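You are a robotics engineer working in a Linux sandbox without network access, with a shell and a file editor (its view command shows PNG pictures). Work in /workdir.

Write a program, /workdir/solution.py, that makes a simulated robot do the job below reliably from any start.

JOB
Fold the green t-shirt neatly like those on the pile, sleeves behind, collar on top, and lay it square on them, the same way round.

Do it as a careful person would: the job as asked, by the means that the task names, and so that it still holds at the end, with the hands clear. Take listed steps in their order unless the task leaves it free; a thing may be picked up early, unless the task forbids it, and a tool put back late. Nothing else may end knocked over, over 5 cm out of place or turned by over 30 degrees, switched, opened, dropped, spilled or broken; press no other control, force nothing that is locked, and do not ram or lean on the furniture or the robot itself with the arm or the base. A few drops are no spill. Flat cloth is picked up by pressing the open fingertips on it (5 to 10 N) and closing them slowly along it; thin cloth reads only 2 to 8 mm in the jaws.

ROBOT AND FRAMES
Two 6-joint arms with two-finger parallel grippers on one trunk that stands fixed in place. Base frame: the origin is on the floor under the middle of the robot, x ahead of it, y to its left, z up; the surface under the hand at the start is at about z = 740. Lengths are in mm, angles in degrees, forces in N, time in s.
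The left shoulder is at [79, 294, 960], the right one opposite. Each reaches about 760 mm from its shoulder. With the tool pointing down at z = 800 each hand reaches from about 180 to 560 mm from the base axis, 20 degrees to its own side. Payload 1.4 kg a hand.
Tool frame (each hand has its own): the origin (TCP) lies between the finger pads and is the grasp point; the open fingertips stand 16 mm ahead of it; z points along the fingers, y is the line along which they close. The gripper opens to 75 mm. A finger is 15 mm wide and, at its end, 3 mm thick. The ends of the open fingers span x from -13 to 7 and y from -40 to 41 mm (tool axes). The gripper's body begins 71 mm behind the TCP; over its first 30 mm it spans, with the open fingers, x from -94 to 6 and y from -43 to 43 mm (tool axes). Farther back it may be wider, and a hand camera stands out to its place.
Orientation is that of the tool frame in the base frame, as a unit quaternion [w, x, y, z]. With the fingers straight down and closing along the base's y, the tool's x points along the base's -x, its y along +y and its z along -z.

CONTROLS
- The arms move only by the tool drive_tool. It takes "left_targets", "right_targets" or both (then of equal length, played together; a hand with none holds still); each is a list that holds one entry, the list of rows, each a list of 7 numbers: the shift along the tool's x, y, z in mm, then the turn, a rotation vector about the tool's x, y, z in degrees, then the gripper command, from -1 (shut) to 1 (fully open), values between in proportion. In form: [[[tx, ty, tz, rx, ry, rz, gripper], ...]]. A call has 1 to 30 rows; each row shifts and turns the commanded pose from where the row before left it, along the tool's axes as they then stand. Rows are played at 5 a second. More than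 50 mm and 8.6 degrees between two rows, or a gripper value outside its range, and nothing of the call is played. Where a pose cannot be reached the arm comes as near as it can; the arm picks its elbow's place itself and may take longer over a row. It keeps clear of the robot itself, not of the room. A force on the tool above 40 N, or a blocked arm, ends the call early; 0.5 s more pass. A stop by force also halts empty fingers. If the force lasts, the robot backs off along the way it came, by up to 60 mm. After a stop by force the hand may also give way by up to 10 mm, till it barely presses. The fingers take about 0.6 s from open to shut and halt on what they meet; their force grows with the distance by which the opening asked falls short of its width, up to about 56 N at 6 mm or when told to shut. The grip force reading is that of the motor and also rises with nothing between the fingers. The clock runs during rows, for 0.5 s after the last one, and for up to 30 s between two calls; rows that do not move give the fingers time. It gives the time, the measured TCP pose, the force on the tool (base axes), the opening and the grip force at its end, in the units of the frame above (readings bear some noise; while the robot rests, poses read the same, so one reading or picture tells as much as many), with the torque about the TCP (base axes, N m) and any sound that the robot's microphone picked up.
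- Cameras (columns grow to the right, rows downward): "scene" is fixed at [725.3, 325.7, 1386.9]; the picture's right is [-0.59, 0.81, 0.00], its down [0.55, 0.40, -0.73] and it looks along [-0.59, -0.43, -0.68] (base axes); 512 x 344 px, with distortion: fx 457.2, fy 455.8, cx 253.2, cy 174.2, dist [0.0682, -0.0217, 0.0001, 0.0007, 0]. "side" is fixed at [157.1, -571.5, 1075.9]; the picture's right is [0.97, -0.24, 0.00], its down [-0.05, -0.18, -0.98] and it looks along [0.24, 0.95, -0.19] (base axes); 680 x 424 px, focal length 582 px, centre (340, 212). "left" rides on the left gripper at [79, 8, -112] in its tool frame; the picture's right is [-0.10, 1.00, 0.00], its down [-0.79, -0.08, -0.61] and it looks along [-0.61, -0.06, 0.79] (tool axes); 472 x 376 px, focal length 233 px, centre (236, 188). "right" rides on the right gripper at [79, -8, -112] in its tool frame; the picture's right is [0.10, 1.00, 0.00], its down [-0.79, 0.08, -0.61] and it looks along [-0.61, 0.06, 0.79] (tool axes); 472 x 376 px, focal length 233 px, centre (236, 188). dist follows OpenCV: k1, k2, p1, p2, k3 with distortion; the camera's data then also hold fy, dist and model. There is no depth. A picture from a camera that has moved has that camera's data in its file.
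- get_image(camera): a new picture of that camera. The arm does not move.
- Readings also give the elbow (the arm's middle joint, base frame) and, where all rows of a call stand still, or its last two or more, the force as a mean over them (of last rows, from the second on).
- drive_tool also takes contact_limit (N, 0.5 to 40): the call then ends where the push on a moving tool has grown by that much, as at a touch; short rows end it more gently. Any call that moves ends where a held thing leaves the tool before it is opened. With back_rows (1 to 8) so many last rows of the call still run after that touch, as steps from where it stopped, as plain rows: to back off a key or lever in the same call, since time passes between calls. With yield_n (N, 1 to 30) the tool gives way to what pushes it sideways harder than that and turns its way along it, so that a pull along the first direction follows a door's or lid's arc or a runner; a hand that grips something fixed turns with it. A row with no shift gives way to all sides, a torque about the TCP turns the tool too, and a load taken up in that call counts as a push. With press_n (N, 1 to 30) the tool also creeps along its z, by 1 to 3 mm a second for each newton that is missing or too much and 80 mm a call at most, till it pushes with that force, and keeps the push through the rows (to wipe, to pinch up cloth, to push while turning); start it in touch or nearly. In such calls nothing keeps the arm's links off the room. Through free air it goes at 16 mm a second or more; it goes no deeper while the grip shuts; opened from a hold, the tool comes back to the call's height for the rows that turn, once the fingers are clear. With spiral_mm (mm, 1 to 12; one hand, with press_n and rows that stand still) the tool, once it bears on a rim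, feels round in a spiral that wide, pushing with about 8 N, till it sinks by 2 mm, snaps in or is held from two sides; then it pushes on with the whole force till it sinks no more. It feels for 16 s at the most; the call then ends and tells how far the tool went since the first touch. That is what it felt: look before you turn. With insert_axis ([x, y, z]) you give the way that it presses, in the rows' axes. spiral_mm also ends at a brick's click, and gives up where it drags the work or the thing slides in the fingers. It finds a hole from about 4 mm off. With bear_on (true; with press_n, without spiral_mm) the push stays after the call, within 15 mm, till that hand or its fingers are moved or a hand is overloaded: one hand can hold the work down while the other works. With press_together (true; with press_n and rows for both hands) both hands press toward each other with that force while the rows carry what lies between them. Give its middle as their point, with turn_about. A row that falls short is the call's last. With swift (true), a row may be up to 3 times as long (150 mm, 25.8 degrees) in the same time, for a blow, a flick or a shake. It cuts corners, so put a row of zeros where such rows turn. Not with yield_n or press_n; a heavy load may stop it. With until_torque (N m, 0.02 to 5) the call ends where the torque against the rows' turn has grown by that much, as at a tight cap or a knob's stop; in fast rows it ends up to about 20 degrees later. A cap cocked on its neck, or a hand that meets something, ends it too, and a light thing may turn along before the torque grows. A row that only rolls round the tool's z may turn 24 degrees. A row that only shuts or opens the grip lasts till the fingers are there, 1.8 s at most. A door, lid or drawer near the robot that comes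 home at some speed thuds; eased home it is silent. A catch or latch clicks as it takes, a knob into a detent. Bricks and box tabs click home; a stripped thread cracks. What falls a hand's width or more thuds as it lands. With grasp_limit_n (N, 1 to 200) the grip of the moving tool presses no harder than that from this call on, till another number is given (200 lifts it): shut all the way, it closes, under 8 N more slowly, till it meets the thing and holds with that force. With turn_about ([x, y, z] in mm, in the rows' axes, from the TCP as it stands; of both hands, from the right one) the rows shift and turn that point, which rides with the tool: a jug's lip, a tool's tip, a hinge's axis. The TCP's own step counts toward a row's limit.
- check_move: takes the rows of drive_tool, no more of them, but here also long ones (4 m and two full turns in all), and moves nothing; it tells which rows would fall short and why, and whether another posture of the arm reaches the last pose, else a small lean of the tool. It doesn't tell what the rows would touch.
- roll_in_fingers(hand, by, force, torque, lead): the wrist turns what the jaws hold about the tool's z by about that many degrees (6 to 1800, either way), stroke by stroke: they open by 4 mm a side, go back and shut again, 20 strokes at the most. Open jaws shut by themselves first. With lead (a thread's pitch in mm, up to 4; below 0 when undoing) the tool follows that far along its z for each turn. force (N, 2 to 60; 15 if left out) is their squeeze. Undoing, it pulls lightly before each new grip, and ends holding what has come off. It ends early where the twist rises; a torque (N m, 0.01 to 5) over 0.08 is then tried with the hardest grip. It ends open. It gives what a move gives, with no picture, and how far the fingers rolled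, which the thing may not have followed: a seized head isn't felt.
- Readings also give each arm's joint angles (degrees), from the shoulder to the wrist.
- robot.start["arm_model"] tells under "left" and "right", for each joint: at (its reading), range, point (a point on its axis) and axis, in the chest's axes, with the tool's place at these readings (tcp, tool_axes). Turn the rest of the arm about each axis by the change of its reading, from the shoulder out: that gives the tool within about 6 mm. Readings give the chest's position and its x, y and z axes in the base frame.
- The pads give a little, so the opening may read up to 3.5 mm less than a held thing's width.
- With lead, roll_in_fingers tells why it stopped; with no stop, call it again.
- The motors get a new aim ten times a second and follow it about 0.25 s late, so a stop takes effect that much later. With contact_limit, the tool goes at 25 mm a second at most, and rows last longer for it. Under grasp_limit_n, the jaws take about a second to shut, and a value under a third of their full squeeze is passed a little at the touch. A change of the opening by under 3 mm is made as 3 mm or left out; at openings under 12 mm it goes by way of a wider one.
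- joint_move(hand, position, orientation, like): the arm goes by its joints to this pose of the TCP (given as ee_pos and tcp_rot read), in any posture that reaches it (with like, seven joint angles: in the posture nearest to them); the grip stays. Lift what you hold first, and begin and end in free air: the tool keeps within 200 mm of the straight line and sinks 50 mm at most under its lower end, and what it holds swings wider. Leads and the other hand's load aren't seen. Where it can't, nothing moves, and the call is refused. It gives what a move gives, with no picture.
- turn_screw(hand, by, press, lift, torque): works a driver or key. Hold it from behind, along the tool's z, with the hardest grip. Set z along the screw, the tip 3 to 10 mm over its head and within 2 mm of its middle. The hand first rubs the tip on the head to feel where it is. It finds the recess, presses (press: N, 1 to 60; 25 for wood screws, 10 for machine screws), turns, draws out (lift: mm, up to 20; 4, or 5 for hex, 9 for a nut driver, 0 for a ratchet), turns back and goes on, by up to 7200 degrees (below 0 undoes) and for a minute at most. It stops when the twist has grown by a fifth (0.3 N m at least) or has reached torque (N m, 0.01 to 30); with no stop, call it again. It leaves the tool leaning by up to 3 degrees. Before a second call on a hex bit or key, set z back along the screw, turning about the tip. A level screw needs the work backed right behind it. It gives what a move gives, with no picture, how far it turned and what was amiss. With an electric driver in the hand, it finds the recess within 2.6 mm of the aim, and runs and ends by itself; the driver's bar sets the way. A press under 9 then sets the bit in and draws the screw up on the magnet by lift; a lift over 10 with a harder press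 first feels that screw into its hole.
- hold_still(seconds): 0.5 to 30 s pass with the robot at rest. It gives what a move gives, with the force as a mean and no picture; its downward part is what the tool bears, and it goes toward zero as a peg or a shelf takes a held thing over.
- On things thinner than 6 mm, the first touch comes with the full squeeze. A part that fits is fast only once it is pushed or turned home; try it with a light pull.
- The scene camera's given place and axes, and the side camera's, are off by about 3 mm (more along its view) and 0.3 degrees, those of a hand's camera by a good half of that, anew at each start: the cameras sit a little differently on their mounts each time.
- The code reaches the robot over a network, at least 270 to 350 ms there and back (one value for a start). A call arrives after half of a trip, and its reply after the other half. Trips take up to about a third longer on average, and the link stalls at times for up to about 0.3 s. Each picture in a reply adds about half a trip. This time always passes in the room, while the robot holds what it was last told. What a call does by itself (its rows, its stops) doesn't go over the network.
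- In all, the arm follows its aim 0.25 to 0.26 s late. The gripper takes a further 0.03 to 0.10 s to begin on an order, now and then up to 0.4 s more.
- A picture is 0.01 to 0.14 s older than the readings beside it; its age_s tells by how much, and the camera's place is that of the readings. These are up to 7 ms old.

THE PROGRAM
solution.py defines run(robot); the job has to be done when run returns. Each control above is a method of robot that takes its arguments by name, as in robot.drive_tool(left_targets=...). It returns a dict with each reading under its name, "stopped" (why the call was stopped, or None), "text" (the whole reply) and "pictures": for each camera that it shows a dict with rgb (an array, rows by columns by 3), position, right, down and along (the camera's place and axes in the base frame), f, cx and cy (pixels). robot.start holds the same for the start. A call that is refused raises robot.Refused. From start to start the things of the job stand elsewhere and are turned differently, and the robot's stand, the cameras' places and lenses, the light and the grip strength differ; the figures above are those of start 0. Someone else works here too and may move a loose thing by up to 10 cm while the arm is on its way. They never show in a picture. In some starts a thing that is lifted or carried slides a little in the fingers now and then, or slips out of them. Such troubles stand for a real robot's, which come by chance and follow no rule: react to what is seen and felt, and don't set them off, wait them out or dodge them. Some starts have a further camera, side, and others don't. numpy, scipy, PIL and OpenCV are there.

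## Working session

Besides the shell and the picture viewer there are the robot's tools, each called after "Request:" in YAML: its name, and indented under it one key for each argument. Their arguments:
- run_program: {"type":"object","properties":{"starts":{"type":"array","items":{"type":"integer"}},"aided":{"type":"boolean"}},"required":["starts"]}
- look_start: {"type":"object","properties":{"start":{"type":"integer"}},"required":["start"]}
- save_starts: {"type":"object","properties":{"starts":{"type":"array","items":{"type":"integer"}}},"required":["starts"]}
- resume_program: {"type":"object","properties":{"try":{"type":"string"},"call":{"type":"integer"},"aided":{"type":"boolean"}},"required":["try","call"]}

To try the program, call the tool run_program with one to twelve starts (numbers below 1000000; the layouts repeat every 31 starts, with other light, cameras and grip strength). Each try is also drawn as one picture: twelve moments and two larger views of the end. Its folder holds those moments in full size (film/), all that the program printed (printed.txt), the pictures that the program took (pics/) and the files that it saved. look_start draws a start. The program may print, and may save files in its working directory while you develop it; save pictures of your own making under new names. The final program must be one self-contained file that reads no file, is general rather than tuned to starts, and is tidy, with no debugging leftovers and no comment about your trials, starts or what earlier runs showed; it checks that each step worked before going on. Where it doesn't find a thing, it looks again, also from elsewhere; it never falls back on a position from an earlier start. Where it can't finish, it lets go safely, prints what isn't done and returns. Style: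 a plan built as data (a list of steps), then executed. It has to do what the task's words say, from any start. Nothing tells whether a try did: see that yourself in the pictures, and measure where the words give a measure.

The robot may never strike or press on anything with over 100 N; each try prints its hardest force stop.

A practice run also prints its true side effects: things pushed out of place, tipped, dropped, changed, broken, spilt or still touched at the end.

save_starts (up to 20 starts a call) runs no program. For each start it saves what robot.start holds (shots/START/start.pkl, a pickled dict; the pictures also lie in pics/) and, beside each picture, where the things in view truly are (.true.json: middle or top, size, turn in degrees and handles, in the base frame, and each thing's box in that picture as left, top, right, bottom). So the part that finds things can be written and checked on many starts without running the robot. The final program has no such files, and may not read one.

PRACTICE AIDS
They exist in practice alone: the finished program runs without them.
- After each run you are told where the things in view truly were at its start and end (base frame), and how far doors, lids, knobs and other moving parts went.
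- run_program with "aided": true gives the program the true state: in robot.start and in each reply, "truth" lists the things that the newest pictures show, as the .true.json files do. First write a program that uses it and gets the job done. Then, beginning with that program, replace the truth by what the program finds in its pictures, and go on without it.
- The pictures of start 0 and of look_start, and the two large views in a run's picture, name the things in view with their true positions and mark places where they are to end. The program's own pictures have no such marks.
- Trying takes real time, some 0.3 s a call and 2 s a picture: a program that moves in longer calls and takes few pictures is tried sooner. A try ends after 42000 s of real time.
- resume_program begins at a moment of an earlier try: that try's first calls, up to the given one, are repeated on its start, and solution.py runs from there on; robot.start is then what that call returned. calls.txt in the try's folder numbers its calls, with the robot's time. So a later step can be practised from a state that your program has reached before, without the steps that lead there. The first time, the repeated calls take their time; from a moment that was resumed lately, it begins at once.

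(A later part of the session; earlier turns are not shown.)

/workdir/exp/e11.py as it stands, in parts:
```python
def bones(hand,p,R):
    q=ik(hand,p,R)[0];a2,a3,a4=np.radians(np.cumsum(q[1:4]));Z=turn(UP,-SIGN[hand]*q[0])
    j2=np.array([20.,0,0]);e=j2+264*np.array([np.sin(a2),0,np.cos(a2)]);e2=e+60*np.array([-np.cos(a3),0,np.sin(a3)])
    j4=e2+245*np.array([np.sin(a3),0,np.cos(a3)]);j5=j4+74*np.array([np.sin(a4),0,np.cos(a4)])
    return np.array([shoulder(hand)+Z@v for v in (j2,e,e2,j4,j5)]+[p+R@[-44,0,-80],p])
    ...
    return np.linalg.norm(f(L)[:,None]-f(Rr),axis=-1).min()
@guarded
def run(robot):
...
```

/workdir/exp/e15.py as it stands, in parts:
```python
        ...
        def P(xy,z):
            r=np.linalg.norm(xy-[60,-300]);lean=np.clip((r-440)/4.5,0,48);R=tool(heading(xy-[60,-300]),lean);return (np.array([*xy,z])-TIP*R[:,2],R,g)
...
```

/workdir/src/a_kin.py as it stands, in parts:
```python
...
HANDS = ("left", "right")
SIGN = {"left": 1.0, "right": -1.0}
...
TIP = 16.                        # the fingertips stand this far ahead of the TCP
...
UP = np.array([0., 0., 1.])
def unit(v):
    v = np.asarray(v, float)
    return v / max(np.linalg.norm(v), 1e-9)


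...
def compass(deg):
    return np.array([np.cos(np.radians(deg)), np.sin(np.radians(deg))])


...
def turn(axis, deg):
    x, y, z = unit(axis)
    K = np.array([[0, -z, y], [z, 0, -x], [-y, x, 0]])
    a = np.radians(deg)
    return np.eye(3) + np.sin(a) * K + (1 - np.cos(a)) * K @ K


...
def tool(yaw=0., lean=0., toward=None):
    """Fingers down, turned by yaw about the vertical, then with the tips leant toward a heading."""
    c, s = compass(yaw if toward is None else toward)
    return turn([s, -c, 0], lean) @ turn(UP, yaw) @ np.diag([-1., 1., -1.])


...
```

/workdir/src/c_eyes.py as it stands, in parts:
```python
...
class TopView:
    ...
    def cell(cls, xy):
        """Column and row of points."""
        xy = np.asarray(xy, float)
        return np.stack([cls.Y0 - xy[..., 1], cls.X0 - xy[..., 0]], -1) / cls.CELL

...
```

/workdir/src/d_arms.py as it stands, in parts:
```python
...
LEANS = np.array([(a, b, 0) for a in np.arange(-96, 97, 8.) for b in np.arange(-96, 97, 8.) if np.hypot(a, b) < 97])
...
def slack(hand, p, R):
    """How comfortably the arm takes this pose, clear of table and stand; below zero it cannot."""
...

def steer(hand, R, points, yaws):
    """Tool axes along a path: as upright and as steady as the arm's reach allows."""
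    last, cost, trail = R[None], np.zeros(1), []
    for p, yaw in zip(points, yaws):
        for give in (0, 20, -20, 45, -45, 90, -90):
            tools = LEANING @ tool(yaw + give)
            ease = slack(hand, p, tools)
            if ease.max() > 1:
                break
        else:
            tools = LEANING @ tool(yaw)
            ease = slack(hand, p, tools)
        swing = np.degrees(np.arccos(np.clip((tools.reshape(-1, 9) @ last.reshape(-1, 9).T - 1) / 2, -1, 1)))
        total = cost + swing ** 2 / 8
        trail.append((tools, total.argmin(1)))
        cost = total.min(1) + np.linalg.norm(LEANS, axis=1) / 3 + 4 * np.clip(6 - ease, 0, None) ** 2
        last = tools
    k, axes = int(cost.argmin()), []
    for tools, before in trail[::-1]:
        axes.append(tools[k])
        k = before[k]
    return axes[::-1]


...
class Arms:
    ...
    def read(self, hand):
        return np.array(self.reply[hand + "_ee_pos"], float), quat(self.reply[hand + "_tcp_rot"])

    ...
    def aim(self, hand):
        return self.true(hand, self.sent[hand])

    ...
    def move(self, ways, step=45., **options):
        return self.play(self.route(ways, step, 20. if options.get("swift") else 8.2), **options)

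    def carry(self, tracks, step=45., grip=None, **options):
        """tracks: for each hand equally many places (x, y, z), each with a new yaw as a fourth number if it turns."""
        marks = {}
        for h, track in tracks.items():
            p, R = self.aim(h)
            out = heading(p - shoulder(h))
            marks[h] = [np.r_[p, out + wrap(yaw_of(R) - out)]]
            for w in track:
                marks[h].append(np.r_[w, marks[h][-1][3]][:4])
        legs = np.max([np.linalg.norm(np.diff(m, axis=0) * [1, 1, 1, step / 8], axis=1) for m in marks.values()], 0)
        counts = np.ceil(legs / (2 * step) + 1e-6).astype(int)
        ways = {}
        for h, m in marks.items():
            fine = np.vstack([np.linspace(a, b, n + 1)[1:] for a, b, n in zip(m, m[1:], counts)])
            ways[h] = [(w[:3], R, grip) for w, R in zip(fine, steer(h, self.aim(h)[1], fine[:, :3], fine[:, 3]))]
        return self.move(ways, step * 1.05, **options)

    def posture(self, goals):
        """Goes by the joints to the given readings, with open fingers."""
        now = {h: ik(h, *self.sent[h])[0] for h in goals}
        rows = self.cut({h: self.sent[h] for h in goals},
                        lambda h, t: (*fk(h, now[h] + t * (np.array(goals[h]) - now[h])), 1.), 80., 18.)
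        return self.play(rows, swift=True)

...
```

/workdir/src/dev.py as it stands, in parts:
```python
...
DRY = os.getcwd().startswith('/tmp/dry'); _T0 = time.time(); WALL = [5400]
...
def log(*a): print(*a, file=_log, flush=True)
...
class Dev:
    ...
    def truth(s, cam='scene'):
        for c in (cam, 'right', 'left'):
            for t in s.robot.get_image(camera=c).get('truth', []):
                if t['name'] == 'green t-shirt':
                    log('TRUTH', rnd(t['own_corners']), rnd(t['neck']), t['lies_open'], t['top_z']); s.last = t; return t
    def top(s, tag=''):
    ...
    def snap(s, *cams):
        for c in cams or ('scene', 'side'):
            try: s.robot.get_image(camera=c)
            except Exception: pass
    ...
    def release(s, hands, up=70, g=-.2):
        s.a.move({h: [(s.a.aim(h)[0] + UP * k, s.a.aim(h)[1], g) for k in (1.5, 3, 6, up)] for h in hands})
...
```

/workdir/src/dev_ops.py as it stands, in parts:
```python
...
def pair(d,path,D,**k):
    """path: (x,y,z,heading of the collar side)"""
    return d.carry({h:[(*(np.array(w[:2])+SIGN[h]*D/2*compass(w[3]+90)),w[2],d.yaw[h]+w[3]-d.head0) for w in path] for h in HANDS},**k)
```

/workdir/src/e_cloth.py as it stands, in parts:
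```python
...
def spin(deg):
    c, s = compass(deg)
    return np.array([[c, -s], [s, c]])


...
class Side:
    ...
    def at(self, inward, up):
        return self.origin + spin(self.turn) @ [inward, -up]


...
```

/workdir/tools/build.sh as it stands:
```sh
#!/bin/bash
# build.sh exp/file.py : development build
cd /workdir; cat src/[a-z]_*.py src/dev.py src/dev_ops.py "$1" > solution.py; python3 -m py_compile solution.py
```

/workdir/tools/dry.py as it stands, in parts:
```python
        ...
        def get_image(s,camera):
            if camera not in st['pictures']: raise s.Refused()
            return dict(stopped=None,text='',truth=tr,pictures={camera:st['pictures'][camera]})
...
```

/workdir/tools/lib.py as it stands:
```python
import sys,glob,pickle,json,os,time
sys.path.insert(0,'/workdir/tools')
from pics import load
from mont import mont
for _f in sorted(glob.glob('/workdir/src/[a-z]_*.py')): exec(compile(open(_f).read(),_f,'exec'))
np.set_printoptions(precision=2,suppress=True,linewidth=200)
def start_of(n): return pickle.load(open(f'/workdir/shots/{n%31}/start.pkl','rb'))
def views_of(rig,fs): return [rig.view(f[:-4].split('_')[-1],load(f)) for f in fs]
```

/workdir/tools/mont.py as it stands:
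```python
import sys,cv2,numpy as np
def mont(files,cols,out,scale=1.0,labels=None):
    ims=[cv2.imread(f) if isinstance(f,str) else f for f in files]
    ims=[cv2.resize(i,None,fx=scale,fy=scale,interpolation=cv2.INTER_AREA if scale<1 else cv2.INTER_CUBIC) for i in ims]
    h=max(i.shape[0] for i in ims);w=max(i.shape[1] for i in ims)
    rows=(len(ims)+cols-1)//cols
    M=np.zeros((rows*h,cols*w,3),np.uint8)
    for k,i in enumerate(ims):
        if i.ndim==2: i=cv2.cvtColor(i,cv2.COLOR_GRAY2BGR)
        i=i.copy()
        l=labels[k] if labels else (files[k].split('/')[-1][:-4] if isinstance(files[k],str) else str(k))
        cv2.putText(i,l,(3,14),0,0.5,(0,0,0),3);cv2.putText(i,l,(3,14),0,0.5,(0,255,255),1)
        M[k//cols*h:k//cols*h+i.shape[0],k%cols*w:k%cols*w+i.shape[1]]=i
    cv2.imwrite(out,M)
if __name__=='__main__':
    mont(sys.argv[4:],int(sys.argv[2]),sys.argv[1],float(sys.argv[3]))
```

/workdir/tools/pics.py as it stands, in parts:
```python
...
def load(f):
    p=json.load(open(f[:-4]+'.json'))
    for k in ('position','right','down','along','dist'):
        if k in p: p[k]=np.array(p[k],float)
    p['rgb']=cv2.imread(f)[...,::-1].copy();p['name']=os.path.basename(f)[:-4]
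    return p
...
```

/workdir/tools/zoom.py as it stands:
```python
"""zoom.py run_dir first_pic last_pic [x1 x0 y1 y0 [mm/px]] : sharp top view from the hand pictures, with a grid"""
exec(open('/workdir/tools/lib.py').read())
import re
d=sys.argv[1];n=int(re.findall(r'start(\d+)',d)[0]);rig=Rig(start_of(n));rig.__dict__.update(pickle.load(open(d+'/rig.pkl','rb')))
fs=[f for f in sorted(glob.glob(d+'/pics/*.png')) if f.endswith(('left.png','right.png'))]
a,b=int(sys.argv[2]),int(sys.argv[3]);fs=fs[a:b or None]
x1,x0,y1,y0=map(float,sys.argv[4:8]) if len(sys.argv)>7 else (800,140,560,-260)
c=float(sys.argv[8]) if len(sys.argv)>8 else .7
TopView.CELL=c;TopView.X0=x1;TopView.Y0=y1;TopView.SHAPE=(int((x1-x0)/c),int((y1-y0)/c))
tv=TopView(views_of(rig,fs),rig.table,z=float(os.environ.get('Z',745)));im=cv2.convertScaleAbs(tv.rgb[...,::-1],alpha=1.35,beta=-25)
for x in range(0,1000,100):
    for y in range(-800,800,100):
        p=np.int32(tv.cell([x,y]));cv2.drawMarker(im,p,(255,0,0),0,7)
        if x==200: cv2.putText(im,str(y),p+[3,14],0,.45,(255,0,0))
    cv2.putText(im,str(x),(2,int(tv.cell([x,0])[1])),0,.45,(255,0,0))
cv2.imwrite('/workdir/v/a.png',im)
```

```bash
cd /workdir; python3 tools/mont.py v/a.png 3 .8 $(ls runs/024_start0/pics/*_right.png | tail -9); sed -n 8,22p runs/024_start0/log.txt | cut -c1-130
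```

```text
209.4s real   2 rows 3  | r [458, -316, 861] lean 0 err [0, -2, -5] F [-1, -1, -2] gap 75.0
211.1s real   1 rows 4  | r [353, -353, 1084] lean 15 err [4, 2, 3] F [1, 0, 0] gap 75.0
PILE {38: array([ 478., -346.,   17.]), 37: array([ 479., -342.,   14.])}
DRAG (120, 0) (0, -150) -1 16
213.5s real   2 rows 5  | r [585, -315, 867] lean 20 err [-2, -4, 2] F [0, 0, 0] gap 0.0
215.4s real   2 rows 5  | r [592, -314, 794] lean 22 err [5, -3, 16] F [-2, -1, 3] gap 0.0
217.8s real   5 rows 8  | r [595, -451, 795] lean 27 err [9, 8, 18] F [0, 2, 3] gap 0.0
219.2s real   3 rows 3  | r [587, -455, 857] lean 25 err [1, 4, -8] F [-2, 0, -3] gap 0.0
221.0s real   2 rows 5  | r [354, -356, 1084] lean 16 err [6, -1, 3] F [3, -1, 4] gap 75.0
PILE {38: array([ 485., -403.,  -11.]), 37: array([ 493., -375.,    1.])}
DRAG (120, 0) (0, 150) -1 16
223.3s real   2 rows 5  | r [592, -423, 868] lean 25 err [-4, 2, 3] F [0, 0, -1] gap 0.0
225.2s real   2 rows 5  | r [601, -425, 795] lean 27 err [5, -1, 18] F [-2, 2, 4] gap 0.0
227.6s real   5 rows 8  | r [609, -288, 794] lean 25 err [13, -12, 16] F [0, -3, 3] gap 0.0
229.0s real   2 rows 3  | r [595, -281, 856] lean 22 err [-1, -5, -9] F [1, 0, -3] gap 0.0
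```

View /workdir/v/a.png

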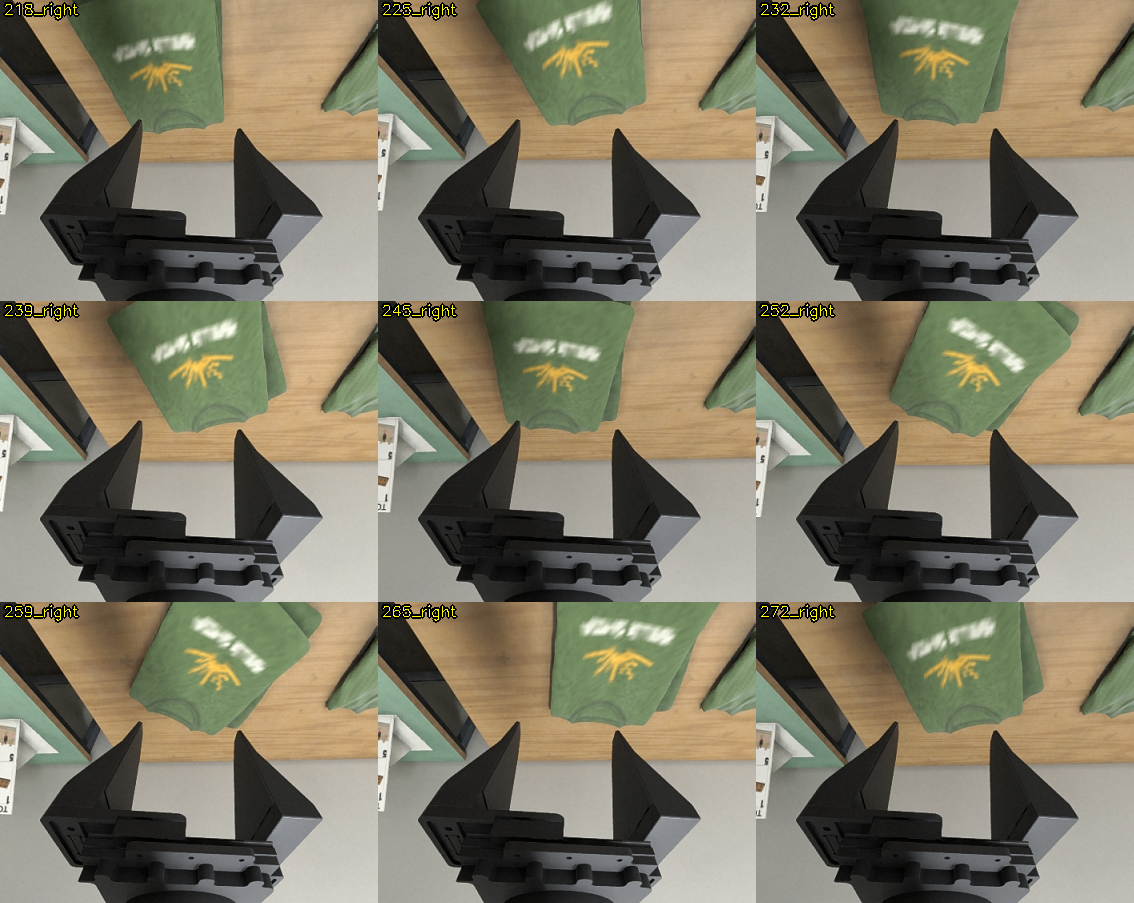

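```bash
cd /workdir
cat > /tmp/t.py <<'EOF'
exec(open('/workdir/src/a_kin.py').read());exec(open('/workdir/src/d_arms.py').read())
src=open('/workdir/exp/e11.py').read();exec(src[:src.index('@guarded')])
import pickle,re,collections
o=pickle.load(open('runs/024_start0/trunk.pkl','rb'))
print(collections.Counter((h,re.sub(r'-?[\d.]+','#',t)[22:85]) for h,p,R,t in o))
rows=[]
for h,p,R,t in o:
    if t!='every row is in reach' and 'body' not in t: continue
    B=bones(h,p,R);P=np.vstack([np.linspace(a,b,10) for a,b in zip(B,B[1:])]+[[p+R@[79,0,-112]]])
    rows.append((h,p,P,'body' in t,re.findall(r'short by ([\d.]+)',t)))
m=np.array([r[3] for r in rows]);print(len(m),m.sum())
for x0 in (0,30,60,90):
    d=np.array([np.hypot(r[2][:,0]-x0,r[2][:,1]).min() for r in rows])
    best=min((np.sum((d<t)!=m),t) for t in range(60,250,2));print(x0,best,np.sort(d[m])[::-1][:8].round(),np.sort(d[~m])[:8].round())
d=np.array([np.hypot(r[2][:,0]-30,r[2][:,1]).min() for r in rows])
for r,k in sorted(zip(rows,d),key=lambda x:-x[1]):
    if r[3] and k>150: print(r[0],r[1].round(),int(k),r[4],'j5',r[2][39].round(),'cam',r[2][-1].round())
EOF
python3 /tmp/t.py
```

```text
Counter({('left', ''): 147, ('right', ''): 143, ('right', "short: row # (row #: the arm would meet the robot's body; short"): 6, ('left', "hort: row # (row #: the arm would meet the robot's body; short "): 3, ('right', 'short: row # (row #: the arm would meet the other arm; short by'): 1})
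299 9
0 (np.int64(9), 60) [199. 181. 169. 169. 144. 136. 135. 122.] [ 99. 116. 118. 119. 125. 131. 131. 132.]
30 (np.int64(9), 60) [169. 154. 149. 141. 115. 108. 107.  93.] [ 69.  88.  89.  89.  96. 102. 102. 102.]
60 (np.int64(10), 64) [140. 134. 126. 113.  87.  79.  77.  63.] [40. 59. 59. 65. 68. 72. 73. 73.]
90 (np.int64(21), 60) [112. 111.  98.  85.  59.  50.  49.  34.] [16. 29. 30. 43. 44. 44. 45. 47.]
left [201.  55. 844.] 169 ['9.0'] j5 [ 194.   68. 1016.] cam [209. 166. 925.]
right [199. -62. 815.] 153 ['31.0'] j5 [173. -57. 985.] cam [ 214. -161.  910.]
```

```bash
cd /workdir; cat >> /tmp/t.py <<'EOF'
print()
for r in rows:
    if r[3]: P=r[2];print(r[0],r[1].round(),r[4],'elb',P[10].round(),'j4',P[29].round(),'j5',P[39].round(),'cam',P[-1].round())
fr=[r for r in rows if not r[3] and r[1][1]*SIGN[r[0]]<-150]
print('free',len(fr))
for r in sorted(fr,key=lambda r:r[1][0])[:14]: P=r[2];print(r[0],r[1].round(),'j4',P[29].round(),'j5',P[39].round(),'cam',P[-1].round())
EOF
python3 /tmp/t.py | tail -25
```

```text
left [ 195. -177.  809.] ['29.0'] elb [ 136.   49. 1064.] j4 [ 209. -192. 1052.] j5 [ 211. -200.  979.] cam [181. -87. 912.]
left [201.  55. 844.] ['9.0'] elb [  77.  270. 1224.] j4 [ 183.   87. 1087.] j5 [ 194.   68. 1016.] cam [209. 166. 925.]
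left [ 209. -221.  786.] ['19.0'] elb [ 148.   85. 1117.] j4 [ 233. -125. 1007.] j5 [ 246. -156.  941.] cam [ 284. -111.  820.]
right [199. -62. 815.] ['31.0'] elb [  85. -247. 1221.] j4 [ 166.  -73. 1057.] j5 [173. -57. 985.] cam [ 214. -161.  910.]
right [193.  33. 864.] ['15.0'] elb [  71. -249. 1222.] j4 [ 115.  -47. 1078.] j5 [ 123.   -7. 1016.] cam [182. -88. 926.]
right [207. 197. 854.] ['18.0'] elb [  90.  -84. 1135.] j4 [ 123.  158. 1075.] j5 [ 127.  185. 1006.] cam [200.  92. 942.]
right [195. -44. 822.] ['18.0'] elb [  91. -240. 1220.] j4 [ 183.  -62. 1065.] j5 [192. -45. 994.] cam [ 120. -119.  908.]
right [194. 215. 852.] ['15.0'] elb [ 119.  -84. 1128.] j4 [ 184.  156. 1089.] j5 [ 192.  186. 1022.] cam [146. 107. 923.]
right [192. 182. 840.] ['22.0'] elb [ 109. -117. 1163.] j4 [ 169.  110. 1073.] j5 [ 178.  144. 1008.] cam [143.  69. 902.]
free 68
right [200. 166. 856.] j4 [ 201.  171. 1101.] j5 [ 204.  181. 1028.] cam [130.  97. 952.]
right [202. 197. 823.] j4 [ 244.  146. 1056.] j5 [251. 165. 985.] cam [137. 129. 923.]
right [214. 212. 843.] j4 [ 211.  152. 1080.] j5 [ 220.  181. 1012.] cam [214.  92. 910.]
left [ 225. -281.  857.] j4 [ 189. -196. 1084.] j5 [ 199. -232. 1020.] cam [ 247. -160.  917.]
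left [ 230. -161.  889.] j4 [ 214. -153. 1132.] j5 [ 219. -167. 1060.] cam [241. -61. 981.]
right [230. 191. 898.] j4 [ 209.   63. 1105.] j5 [ 228.  108. 1049.] cam [238.  57. 925.]
left [ 231. -206.  883.] j4 [ 224. -147. 1120.] j5 [ 234. -175. 1052.] cam [235. -87. 950.]
right [240. 150. 798.] j4 [ 219.   64. 1026.] j5 [235.  99. 962.] cam [227.  24. 851.]
right [241. 232. 883.] j4 [ 184.  145. 1104.] j5 [ 195.  184. 1042.] cam [144. 144. 924.]
right [241. 172. 784.] j4 [232.  19. 969.] j5 [258.  68. 919.] cam [212.  39. 796.]
left [ 242. -257.  892.] j4 [ 229. -135. 1104.] j5 [ 245. -175. 1044.] cam [ 145. -183.  954.]
left [ 244. -164.  839.] j4 [ 221. -165. 1081.] j5 [ 226. -179. 1009.] cam [223. -68. 934.]
left [ 246. -164.  862.] j4 [ 266. -131. 1103.] j5 [ 273. -147. 1031.] cam [ 169. -104.  958.]
left [ 248. -239.  843.] j4 [ 206. -158. 1070.] j5 [ 217. -194. 1006.] cam [ 251. -115.  903.]
```

```bash
cd /workdir
cat >> src/dev_ops.py <<'EOF'
def pile(d,look=True):
    out={}
    if look: d.a.posture({'right':[0,5,75,84,90,0]})
    for t in d.robot.get_image(camera='right').get('truth',[]):
        if t['name'].startswith('folded'): out[int(t['centre'][2])//20]=np.array([*t['centre'][:2],t['yaw']+90])
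    log('PILE',out);return out.get(38,np.array([508,-434,6.]))
def slide(d,c,goal,top=779,depth=28):
    a=d.a;n=int(np.linalg.norm(goal[:2]-c[:2])/40)+1;way=np.linspace(c,goal,n+1)
    for lean in range(0,50,5):
        R=[tool(w[2],lean) for w in way]
        if min(slack('right',np.array([*w[:2],top+dz])-TIP*r[:,2],r) for w,r in zip(way,R) for dz in (-depth,40))>3: break
    P=lambda k,z:(np.array([*way[k,:2],z])-TIP*R[k][:,2],R[k],1.)
    a.move({'right':[P(0,top+70)]},75,swift=True);a.move({'right':[P(0,top+z) for z in (25,10,0,-10,-20,-depth)]})
    a.move({'right':[P(k,top-depth) for k in range(1,n+1)]},22.);a.move({'right':[P(n,top-10),P(n,top+8),P(n,top+70)]})
EOF
cat > exp/e16.py <<'EOF'
@guarded
def run(robot):
    WALL[0]=2400
    d=Dev(robot,'023_start0');a=d.a
    a.posture({'left':[-25,5,75,84,90,60]});c=pile(d)
    slide(d,c,np.array([420,-225,8.]));c=pile(d)
    if DRY: c=np.array([430,-240,8.])
    d.yaw={'left':-90,'right':90};d.head0=0;D=176
    R={h:turn([0,-1,0],8)@tool(d.yaw[h],20) for h in HANDS}
    P=lambda h,x,z,g:(np.array([x,126+SIGN[h]*D/2,z])-TIP*R[h][:,2],R[h],g)
    a.move({h:[P(h,289,850,.5)] for h in HANDS},75,swift=True)
    a.move({h:[P(h,289,z,.5) for z in (785,760,748,736)] for h in HANDS});d.snap('left','right')
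    a.move({h:[P(h,289+16*t,736,.5-1.5*min(t,1)) for t in np.arange(1,10)/8] for h in HANDS});d.snap('left','right')
    D+=4
    pair(d,[(320,126,830,0),(470,70,1050,0)],D);d.snap()
    u=compass(c[2]);at=lambda s,z:(*(c[:2]+s*u),z,c[2])
    pair(d,[(540,-40,1170,4),at(175,1180)],D);d.snap();d.truth()
    pair(d,[at(160,1115),at(-125,840),at(-160,817)],D);d.snap()
    d.release(HANDS,g=0);d.top();pile(d)
EOF
tools/build.sh exp/e16.py; python3 tools/dry.py 0; cat /tmp/dry/x_start0/log.txt | cut -c1-200
```

```text
0 sim 40 cpu 0.8 0 slack
resumed 023_start0 0.0 [[0, 0, 0], [0, 0, 0]] {'left': 1.0, 'right': 1.0}
  1.8s real   0 rows 5 [''] | l [372, 395, 1092] lean 17 err [0, 0, 0] F [0, 0, -2] gap 75.0
  3.4s real   0 rows 4 [''] | r [354, -304, 1081] lean 15 err [0, 0, 0] F [1, 0, 0] gap 75.0
PILE {}
  5.2s real   0 rows 5 [''] | r [508, -434, 865] lean 0 err [0, 0, 0] F [1, 0, 0] gap 75.0
  7.4s real   0 rows 7 [''] | r [508, -434, 767] lean 0 err [0, 0, 0] F [1, 0, 0] gap 75.0
 10.6s real   0 rows 12 [''] | r [420, -225, 767] lean 0 err [0, 0, 0] F [1, 0, 0] gap 75.0
 12.2s real   0 rows 4 [''] | r [420, -225, 865] lean 0 err [0, 0, 0] F [1, 0, 0] gap 75.0
 13.8s real   0 rows 4 [''] | r [354, -304, 1081] lean 15 err [0, 0, 0] F [1, 0, 0] gap 75.0
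PILE {}
 16.6s real   0 rows 10 [''] | l [287, 219, 865] lean 21 err [0, 0, 0] F [0, 0, -2] gap 56.2 | r [287, 33, 865] lean 21 err [0, 0, 0] F [1, 0, 0] gap 56.2
 18.4s real   0 rows 5 [''] | l [287, 219, 751] lean 21 err [0, 0, 0] F [0, 0, -2] gap 56.2 | r [287, 33, 751] lean 21 err [0, 0, 0] F [1, 0, 0] gap 56.2
 21.0s real   0 rows 9 [''] | l [305, 219, 751] lean 21 err [0, 0, 0] F [0, 0, -2] gap 6.0 | r [305, 33, 751] lean 21 err [0, 0, 0] F [1, 0, 0] gap 6.0
NEAR 127
 23.8s real   0 rows 10 [''] | l [470, 160, 1050] lean 17 err [0, 0, 0] F [0, 0, -2] gap 6.0 | r [470, -20, 1050] lean 28 err [0, 0, 0] F [1, 0, 0] gap 6.0
NEAR 145
 27.2s real   0 rows 13 [''] | l [591, -127, 1180] lean 85 err [0, 0, 0] F [0, 0, -2] gap 6.0 | r [616, -305, 1180] lean 64 err [0, 0, 0] F [1, 0, 0] gap 6.0
TRUTH [[334, 193, 741], [448, 83, 745], [302, 122, 744], [417, 260, 741]] [537, 116, 741] 0.24 818.0
 30.6s real   0 rows 13 [''] | l [259, -173, 817] lean 35 err [0, 0, 0] F [0, 0, -2] gap 6.0 | r [284, -351, 817] lean 25 err [0, 0, 0] F [1, 0, 0] gap 6.0
 32.4s real   0 rows 5 [''] | l [259, -173, 887] lean 35 err [0, 0, 0] F [0, 0, -2] gap 37.5 | r [284, -351, 887] lean 25 err [0, 0, 0] F [1, 0, 0] gap 37.5
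 35.4s real   0 rows 11 [''] | l [406, 265, 1095] lean 17 err [0, 0, 0] F [0, 0, -2] gap 75.0 | r [396, -255, 1093] lean 15 err [0, 0, 0] F [1, 0, 0] gap 75.0
 36.6s real   0 rows 2 [''] | l [397, 198, 1123] lean 26 err [0, 0, 0] F [0, 0, -2] gap 75.0 | r [389, -201, 1118] lean 25 err [0, 0, 0] F [1, 0, 0] gap 75.0
 37.8s real   0 rows 2 [''] | l [387, 95, 1120] lean 25 err [0, 0, 0] F [0, 0, -2] gap 75.0 | r [383, -104, 1111] lean 22 err [0, 0, 0] F [1, 0, 0] gap 75.0
TRUTH [[334, 193, 741], [448, 83, 745], [302, 122, 744], [417, 260, 741]] [537, 116, 741] 0.24 818.0
 39.8s real   0 rows 6 [''] | r [354, -304, 1081] lean 15 err [0, 0, 0] F [1, 0, 0] gap 75.0
PILE {}
wall 0
```

```bash
cd /workdir; python3 - <<'EOF'
s=open('src/d_arms.py').read()
s=s.replace('''def steer(hand, R, points, yaws):
    """Tool axes along a path: as upright and as steady as the arm's reach allows."""
    last, cost, trail = R[None], np.zeros(1), []
    for p, yaw in zip(points, yaws):''','''def steer(hand, R, points, yaws, others=None):
    """Tool axes along a path: as upright and as steady as reach allows, the wrist kept away from the other hand."""
    last, cost, trail = R[None], np.zeros(1), []
    for k, (p, yaw) in enumerate(zip(points, yaws)):
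        apart = np.zeros(3) if others is None else others[k] - p
        liked = np.cross(unit(apart), UP) * np.clip((330 - np.linalg.norm(apart)) / 5, 0, 30)''')
s=s.replace("np.linalg.norm(LEANS, axis=1) / 3","np.linalg.norm(LEANS - liked, axis=1) / 3")
s=s.replace('''        ways = {}
        for h, m in marks.items():
            fine = np.vstack([np.linspace(a, b, n + 1)[1:] for a, b, n in zip(m, m[1:], counts)])
            ways[h] = [(w[:3], R, grip) for w, R in zip(fine, steer(h, self.aim(h)[1], fine[:, :3], fine[:, 3]))]
''','''        fine = {h: np.vstack([np.linspace(a, b, n + 1)[1:] for a, b, n in zip(m, m[1:], counts)])
                for h, m in marks.items()}
        ways = {}
        for h, f in fine.items():
            others = next((g[:, :3] for k, g in fine.items() if k != h), None)
            ways[h] = [(w[:3], R, grip) for w, R in zip(f, steer(h, self.aim(h)[1], f[:, :3], f[:, 3], others))]
''')
open('src/d_arms.py','w').write(s)
EOF
tools/build.sh exp/e16.py; python3 tools/dry.py 0; cat /tmp/dry/x_start0/log.txt | cut -c1-200 | sed -n 13,20p
```

```text
0 sim 40 cpu 0.8 0 slack
 21.0s real   0 rows 9 [''] | l [305, 219, 751] lean 21 err [0, 0, 0] F [0, 0, -2] gap 6.0 | r [305, 33, 751] lean 21 err [0, 0, 0] F [1, 0, 0] gap 6.0
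 23.8s real   0 rows 10 [''] | l [470, 160, 1050] lean 32 err [0, 0, 0] F [0, 0, -2] gap 6.0 | r [470, -20, 1050] lean 28 err [0, 0, 0] F [1, 0, 0] gap 6.0
 27.0s real   0 rows 12 [''] | l [591, -127, 1180] lean 85 err [0, 0, 0] F [0, 0, -2] gap 6.0 | r [616, -305, 1180] lean 62 err [0, 0, 0] F [1, 0, 0] gap 6.0
TRUTH [[334, 193, 741], [448, 83, 745], [302, 122, 744], [417, 260, 741]] [537, 116, 741] 0.24 818.0
 30.4s real   0 rows 13 [''] | l [259, -173, 817] lean 43 err [0, 0, 0] F [0, 0, -2] gap 6.0 | r [284, -351, 817] lean 17 err [0, 0, 0] F [1, 0, 0] gap 6.0
 32.2s real   0 rows 5 [''] | l [259, -173, 887] lean 43 err [0, 0, 0] F [0, 0, -2] gap 37.5 | r [284, -351, 887] lean 17 err [0, 0, 0] F [1, 0, 0] gap 37.5
 35.2s real   0 rows 11 [''] | l [406, 265, 1095] lean 17 err [0, 0, 0] F [0, 0, -2] gap 75.0 | r [396, -255, 1093] lean 15 err [0, 0, 0] F [1, 0, 0] gap 75.0
 36.4s real   0 rows 2 [''] | l [397, 198, 1123] lean 26 err [0, 0, 0] F [0, 0, -2] gap 75.0 | r [389, -201, 1118] lean 25 err [0, 0, 0] F [1, 0, 0] gap 75.0
```

Request:
resume_program:
  try: "023_start0"
  call: 180
  aided: true

```text
start 0: the program ran to its end; ended at 252 s after 39 calls; force stops 0; side effects: tee pile was pushed out of place; picture: runs/025_start0/film.png
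truly, at the start (base frame, mm): green t-shirt middle [424.0, 78.0, 761.0], its own corners (two of the hem, then the upper outer ends) [[334.0, 193.0, 741.0], [448.0, 83.0, 745.0], [302.0, 122.0, 744.0], [417.0, 260.0, 741.0]], the middle of its top edge [537.0, 116.0, 741.0], 24% lying open
truly, at the end (base frame, mm): green t-shirt middle [442.0, -248.0, 792.0], its own corners (two of the hem, then the upper outer ends) [[575.0, -174.0, 790.0], [582.0, -271.0, 790.0], [544.0, -238.0, 794.0], [514.0, -214.0, 788.0]], the middle of its top edge [607.0, -181.0, 781.0], 30% lying open; folded green t-shirt middle [441.0, -244.0, 769.0], turned -77.0 degrees; folded green t-shirt middle [443.0, -235.0, 749.0], turned -80.0 degrees
```

```bash
cd /workdir; cat runs/025_start0/log.txt | cut -c1-200; python3 tools/mont.py v/b.png 4 .6 $(ls runs/025_start0/pics/*.png | sed -n '4,14p');  python3 tools/zoom.py runs/025_start0 -8 -1 750 150 200 -520 .8
```

```text
resumed 023_start0 199.7 [[3, -1, -3], [2, 1, 0]] {'left': 1.0, 'right': 1.0}
201.7s real   2 rows 4  | l [375, 393, 1093] lean 16 err [3, -3, 1] F [6, 3, 5] gap 74.5
203.7s real   2 rows 6  | r [358, -302, 1081] lean 15 err [4, 3, 0] F [3, -1, 2] gap 75.0
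PILE {38: array([ 508., -434.,    6.]), 37: array([ 511., -424.,    4.])}
206.0s real   2 rows 5  | r [509, -432, 865] lean 0 err [1, 2, 0] F [-10, 3, -2] gap 75.0
208.3s real   3 rows 7  | r [514, -434, 791] lean 1 err [6, 0, 24] F [5, -1, 8] gap 75.0
211.5s real   6 rows 12  | r [449, -244, 793] lean 6 err [30, -19, 26] F [7, -5, 11] gap 74.5
213.2s real   3 rows 4  | r [420, -229, 860] lean 0 err [0, -4, -5] F [-2, -1, -2] gap 75.0
214.8s real   1 rows 4  | r [356, -302, 1081] lean 15 err [2, 2, 0] F [-2, 1, -4] gap 75.0
PILE {38: array([ 441., -244.,   13.]), 37: array([ 443., -235.,   10.])}
218.1s real   2 rows 10  | l [289, 222, 868] lean 21 err [3, 2, 3] F [1, 0, 2] gap 56.4 | r [287, 27, 867] lean 21 err [0, -6, 2] F [-4, -4, -2] gap 56.0
220.0s real  11 rows 5  | l [291, 220, 763] lean 21 err [4, 0, 12] F [-2, 2, 18] gap 56.6 | r [291, 34, 763] lean 22 err [4, 2, 12] F [-2, -3, 8] gap 56.0
223.6s real  73 rows 9  | l [315, 214, 763] lean 23 err [10, -5, 12] F [-6, 0, 14] gap 7.2 | r [307, 41, 764] lean 23 err [2, 9, 13] F [-4, -3, 4] gap 7.2
227.5s real  69 rows 10  | l [470, 164, 1050] lean 32 err [0, 4, 0] F [-10, 2, -6] gap 6.8 | r [467, -20, 1051] lean 28 err [-3, 0, 1] F [-2, -1, -2] gap 6.7
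231.7s real  65 rows 12  | l [592, -112, 1170] lean 82 err [0, 5, -10] F [-12, 9, -9] gap 6.7 | r [629, -291, 1176] lean 67 err [-2, 1, -4] F [-11, 3, -9] gap 6.7
TRUTH [[608, -182, 861], [649, -225, 885], [622, -211, 926], [600, -191, 946]] [666, -178, 862] 0.07 1196.0
236.8s real  82 rows 14  | l [274, -192, 829] lean 54 err [9, 0, 12] F [2, 0, 1] gap 6.7 | r [311, -367, 818] lean 16 err [6, 1, 1] F [4, -1, -1] gap 6.5
239.7s real  34 rows 5  | l [269, -189, 880] lean 52 err [4, 4, -7] F [-2, 6, -3] gap 37.6 | r [304, -368, 881] lean 15 err [-2, 0, -6] F [0, 1, -2] gap 37.4
242.7s real   2 rows 11  | l [409, 264, 1090] lean 16 err [3, -1, -5] F [-2, -1, -4] gap 74.7 | r [396, -255, 1093] lean 15 err [0, -1, 0] F [-4, 0, -5] gap 75.0
244.9s real   1 rows 2  | l [400, 198, 1121] lean 26 err [4, 0, -2] F [4, 1, 3] gap 74.7 | r [389, -205, 1116] lean 24 err [0, -3, -2] F [0, -2, 0] gap 75.0
247.2s real   1 rows 2  | l [386, 96, 1124] lean 25 err [0, 1, 4] F [-7, 1, -7] gap 74.7 | r [381, -105, 1111] lean 22 err [-1, -1, 0] F [-4, -2, -5] gap 75.0
TRUTH [[575, -174, 790], [582, -271, 790], [544, -238, 794], [514, -214, 788]] [607, -181, 781] 0.3 816.0
251.0s real   2 rows 6  | r [358, -301, 1080] lean 15 err [4, 3, -1] F [2, 0, 1] gap 75.0
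PILE {38: array([ 441., -244.,   13.]), 37: array([ 443., -235.,   10.])}
wall 463
```

View /workdir/v/b.png

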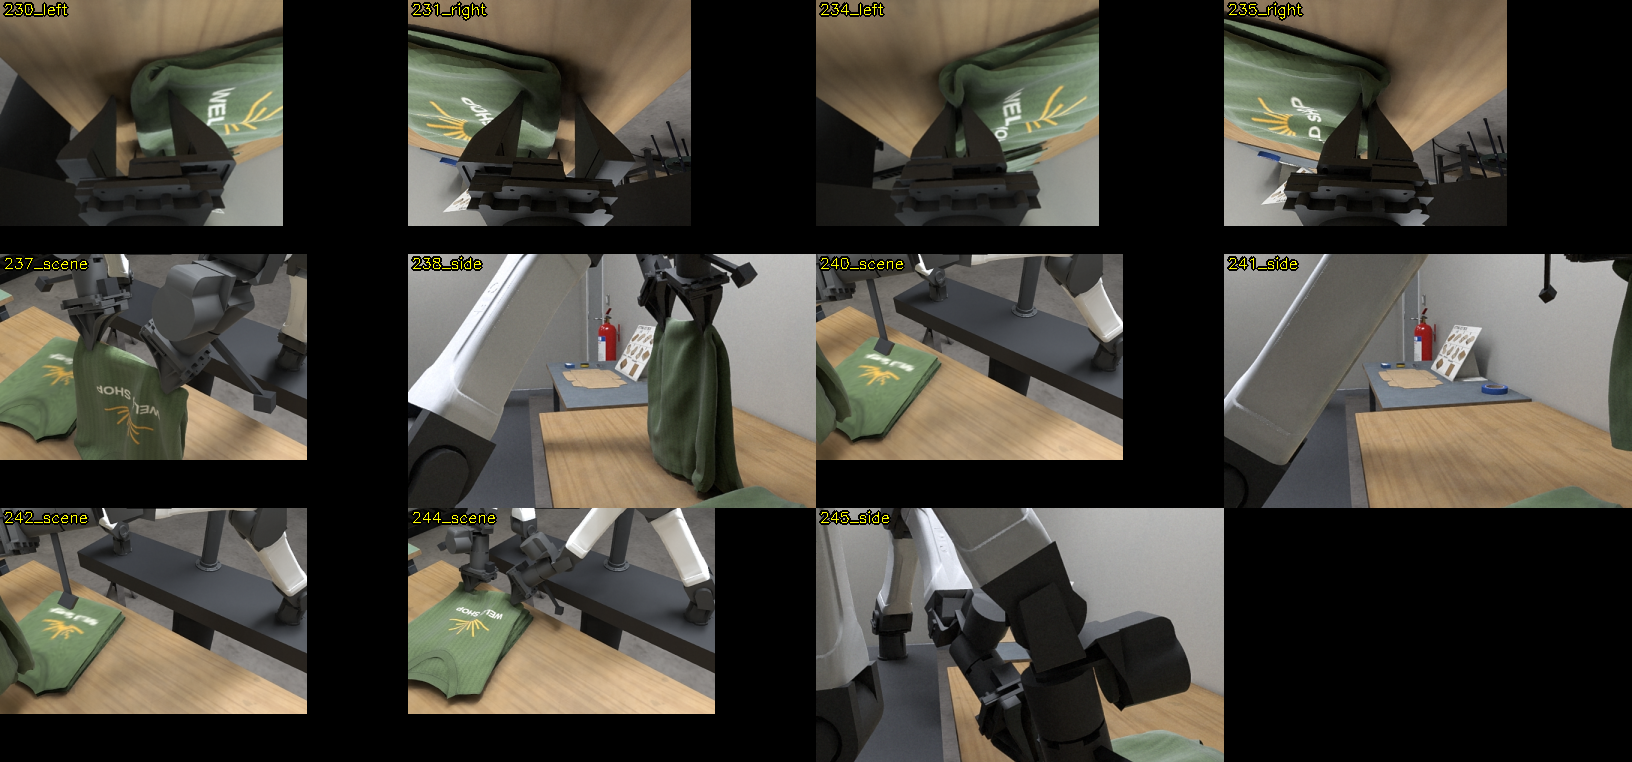

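View /workdir/v/a.png

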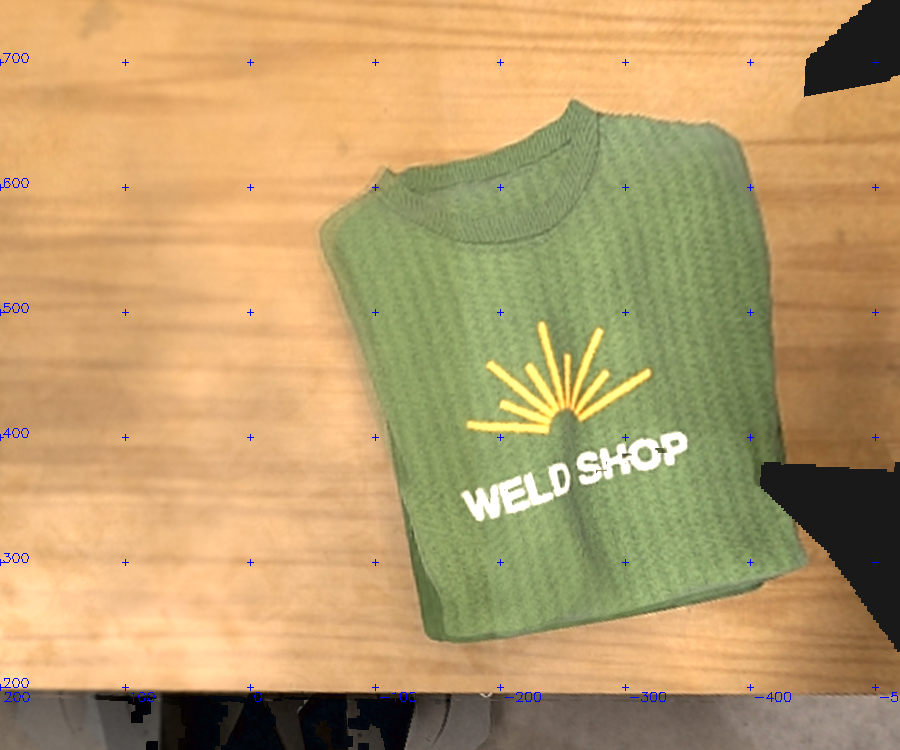

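```bash
cd /workdir
cat >> tools/zoom.py <<'EOF'
if 'PILE' in os.environ:
    c=np.array(eval(os.environ['PILE']),float)
    for grow,col in ((0,(0,0,255)),(15,(0,255,255))):
        P=c[:2]+(np.array([(1,1),(1,-1),(-1,-1),(-1,1)])*[186+grow,143+grow])@spin(c[2]).T;cv2.polylines(im,[np.int32(tv.cell(P))],True,col,1)
    cv2.imwrite('/workdir/v/a.png',im)
EOF
Z=790 PILE=441,-244,13 python3 tools/zoom.py runs/025_start0 -8 -1 720 180 0 -500 .7; cp v/a.png v/c.png;  Z=779 PILE=508,-434,6 python3 tools/zoom.py runs/023_start0 -7 0 790 250 -180 -680 .7; python3 tools/mont.py v/a.png 2 1 v/c.png v/a.png; grep -c . runs/025_start0/calls.txt
cat > exp/e17.py <<'EOF'
@guarded
def run(robot):
    WALL[0]=2400
    d=Dev(robot,'025_start0');a=d.a
    a.posture({'left':[-25,5,75,84,90,60]});c=pile(d)
    slide(d,c,np.array([515,-450,3.]),top=790,depth=28);d.snap()
    d.top();pile(d)
EOF
tools/build.sh exp/e17.py; python3 tools/dry.py 0;
```

```text
219
0 sim 16 cpu 0.4 0 slack
```

View /workdir/v/a.png

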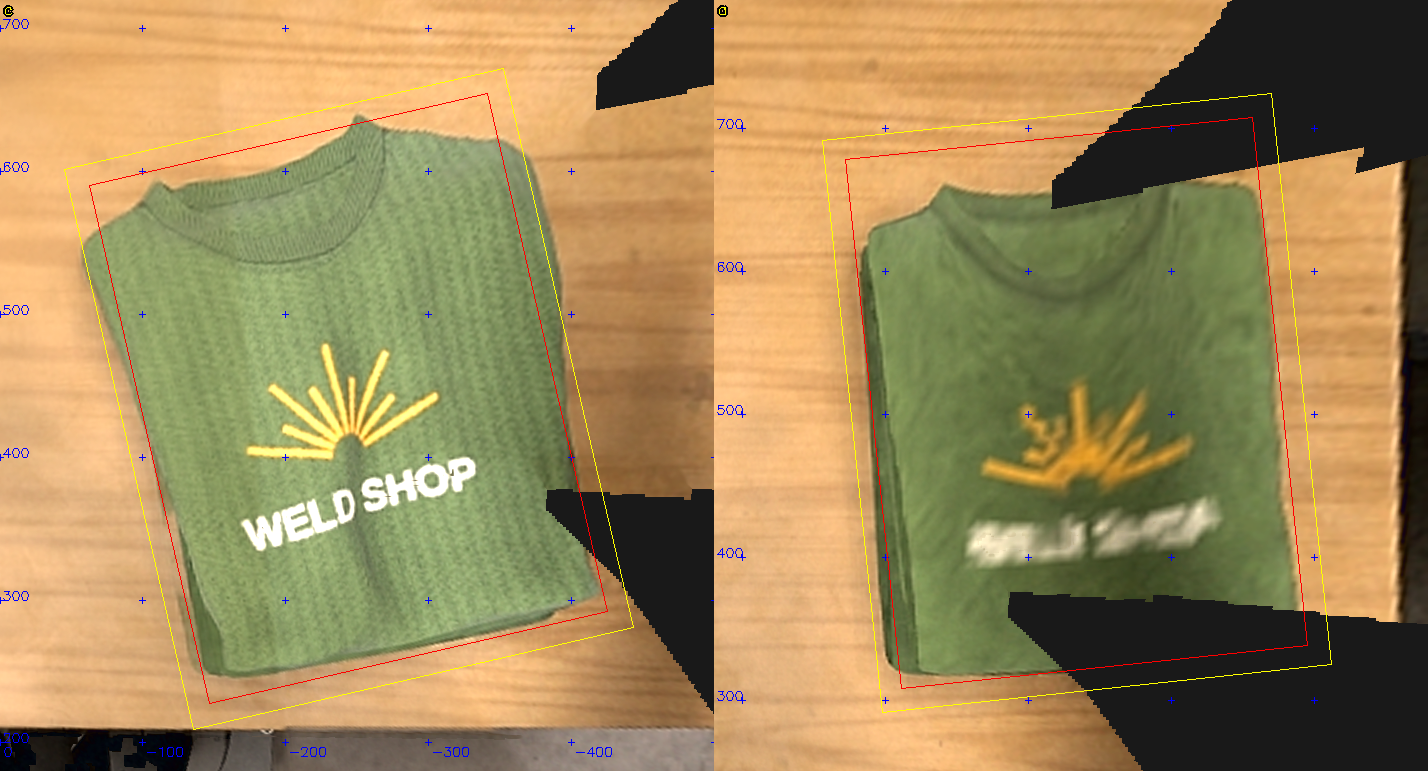

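Request:
resume_program:
  try: "025_start0"
  call: 219
  aided: true

```text
start 0: the program ran to its end; ended at 275 s after 21 calls; force stops 0; side effects: tee pile was pushed out of place; picture: runs/026_start0/film.png
truly, at the start (base frame, mm): green t-shirt middle [424.0, 78.0, 761.0], its own corners (two of the hem, then the upper outer ends) [[334.0, 193.0, 741.0], [448.0, 83.0, 745.0], [302.0, 122.0, 744.0], [417.0, 260.0, 741.0]], the middle of its top edge [537.0, 116.0, 741.0], 24% lying open
truly, at the end (base frame, mm): green t-shirt middle [483.0, -341.0, 782.0], its own corners (two of the hem, then the upper outer ends) [[603.0, -242.0, 782.0], [616.0, -396.0, 782.0], [586.0, -367.0, 788.0], [542.0, -278.0, 786.0]], the middle of its top edge [641.0, -329.0, 766.0], 25% lying open; folded green t-shirt middle [441.0, -244.0, 769.0], turned -77.0 degrees; folded green t-shirt middle [443.0, -235.0, 749.0], turned -80.0 degrees
```

```bash
cd /workdir; cat runs/026_start0/log.txt | cut -c1-200; P=$(grep PILE runs/026_start0/log.txt | tail -1 | python3 -c "import sys,re;print(','.join(re.findall(r'38: array\(\[(.*?)\]',sys.stdin.read())[0].replace(',',' ').split()))"); Z=790 PILE=$P python3 tools/zoom.py runs/026_start0 -8 0 760 220 -180 -680 .7; python3 tools/mont.py v/a.png 2 1 v/a.png $(ls runs/026_start0/pics/*scene.png | head -1)
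```

```text
resumed 025_start0 251.3 [[0, 0, -4], [-4, -2, 1]] {'left': 1.0, 'right': 1.0}
253.1s real   1 rows 4  | l [375, 393, 1094] lean 16 err [3, -2, 2] F [0, -1, 0] gap 74.7
254.1s real   1 rows 1  | r [357, -302, 1080] lean 15 err [3, 2, -1] F [4, 1, 3] gap 75.0
PILE {38: array([ 441., -244.,   13.]), 37: array([ 443., -235.,   10.])}
256.2s real   2 rows 4  | r [436, -247, 877] lean 4 err [-4, -3, 1] F [-5, -2, 0] gap 75.0
258.5s real  37 rows 7  | r [445, -246, 802] lean 6 err [5, -2, 24] F [0, 0, 10] gap 75.0
261.7s real 105 rows 12  | r [510, -440, 786] lean 5 err [-3, 10, 8] F [-2, 1, 1] gap 75.0
263.4s real  37 rows 4  | r [513, -446, 865] lean 4 err [-1, 4, -11] F [-6, 3, -3] gap 75.0
266.4s real   2 rows 6  | l [409, 267, 1097] lean 17 err [3, 2, 1] F [0, 1, 0] gap 74.7 | r [400, -257, 1094] lean 16 err [4, -2, 1] F [1, -2, 2] gap 75.0
268.6s real   1 rows 2  | l [402, 201, 1124] lean 26 err [5, 3, 1] F [1, 0, -1] gap 74.7 | r [392, -205, 1116] lean 24 err [3, -4, -2] F [3, -2, 2] gap 75.0
270.7s real   1 rows 2  | l [384, 97, 1121] lean 25 err [-3, 2, 1] F [-5, 2, -4] gap 74.7 | r [381, -107, 1112] lean 22 err [-2, -3, 1] F [-6, -2, -6] gap 75.0
TRUTH [[603, -242, 782], [616, -396, 782], [586, -367, 788], [542, -278, 786]] [641, -329, 766] 0.25 835.0
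274.5s real   2 rows 6  | r [357, -303, 1080] lean 15 err [3, 2, -2] F [2, 1, 1] gap 75.0
PILE {38: array([ 441., -244.,   13.]), 37: array([ 443., -235.,   10.])}
wall 605
```

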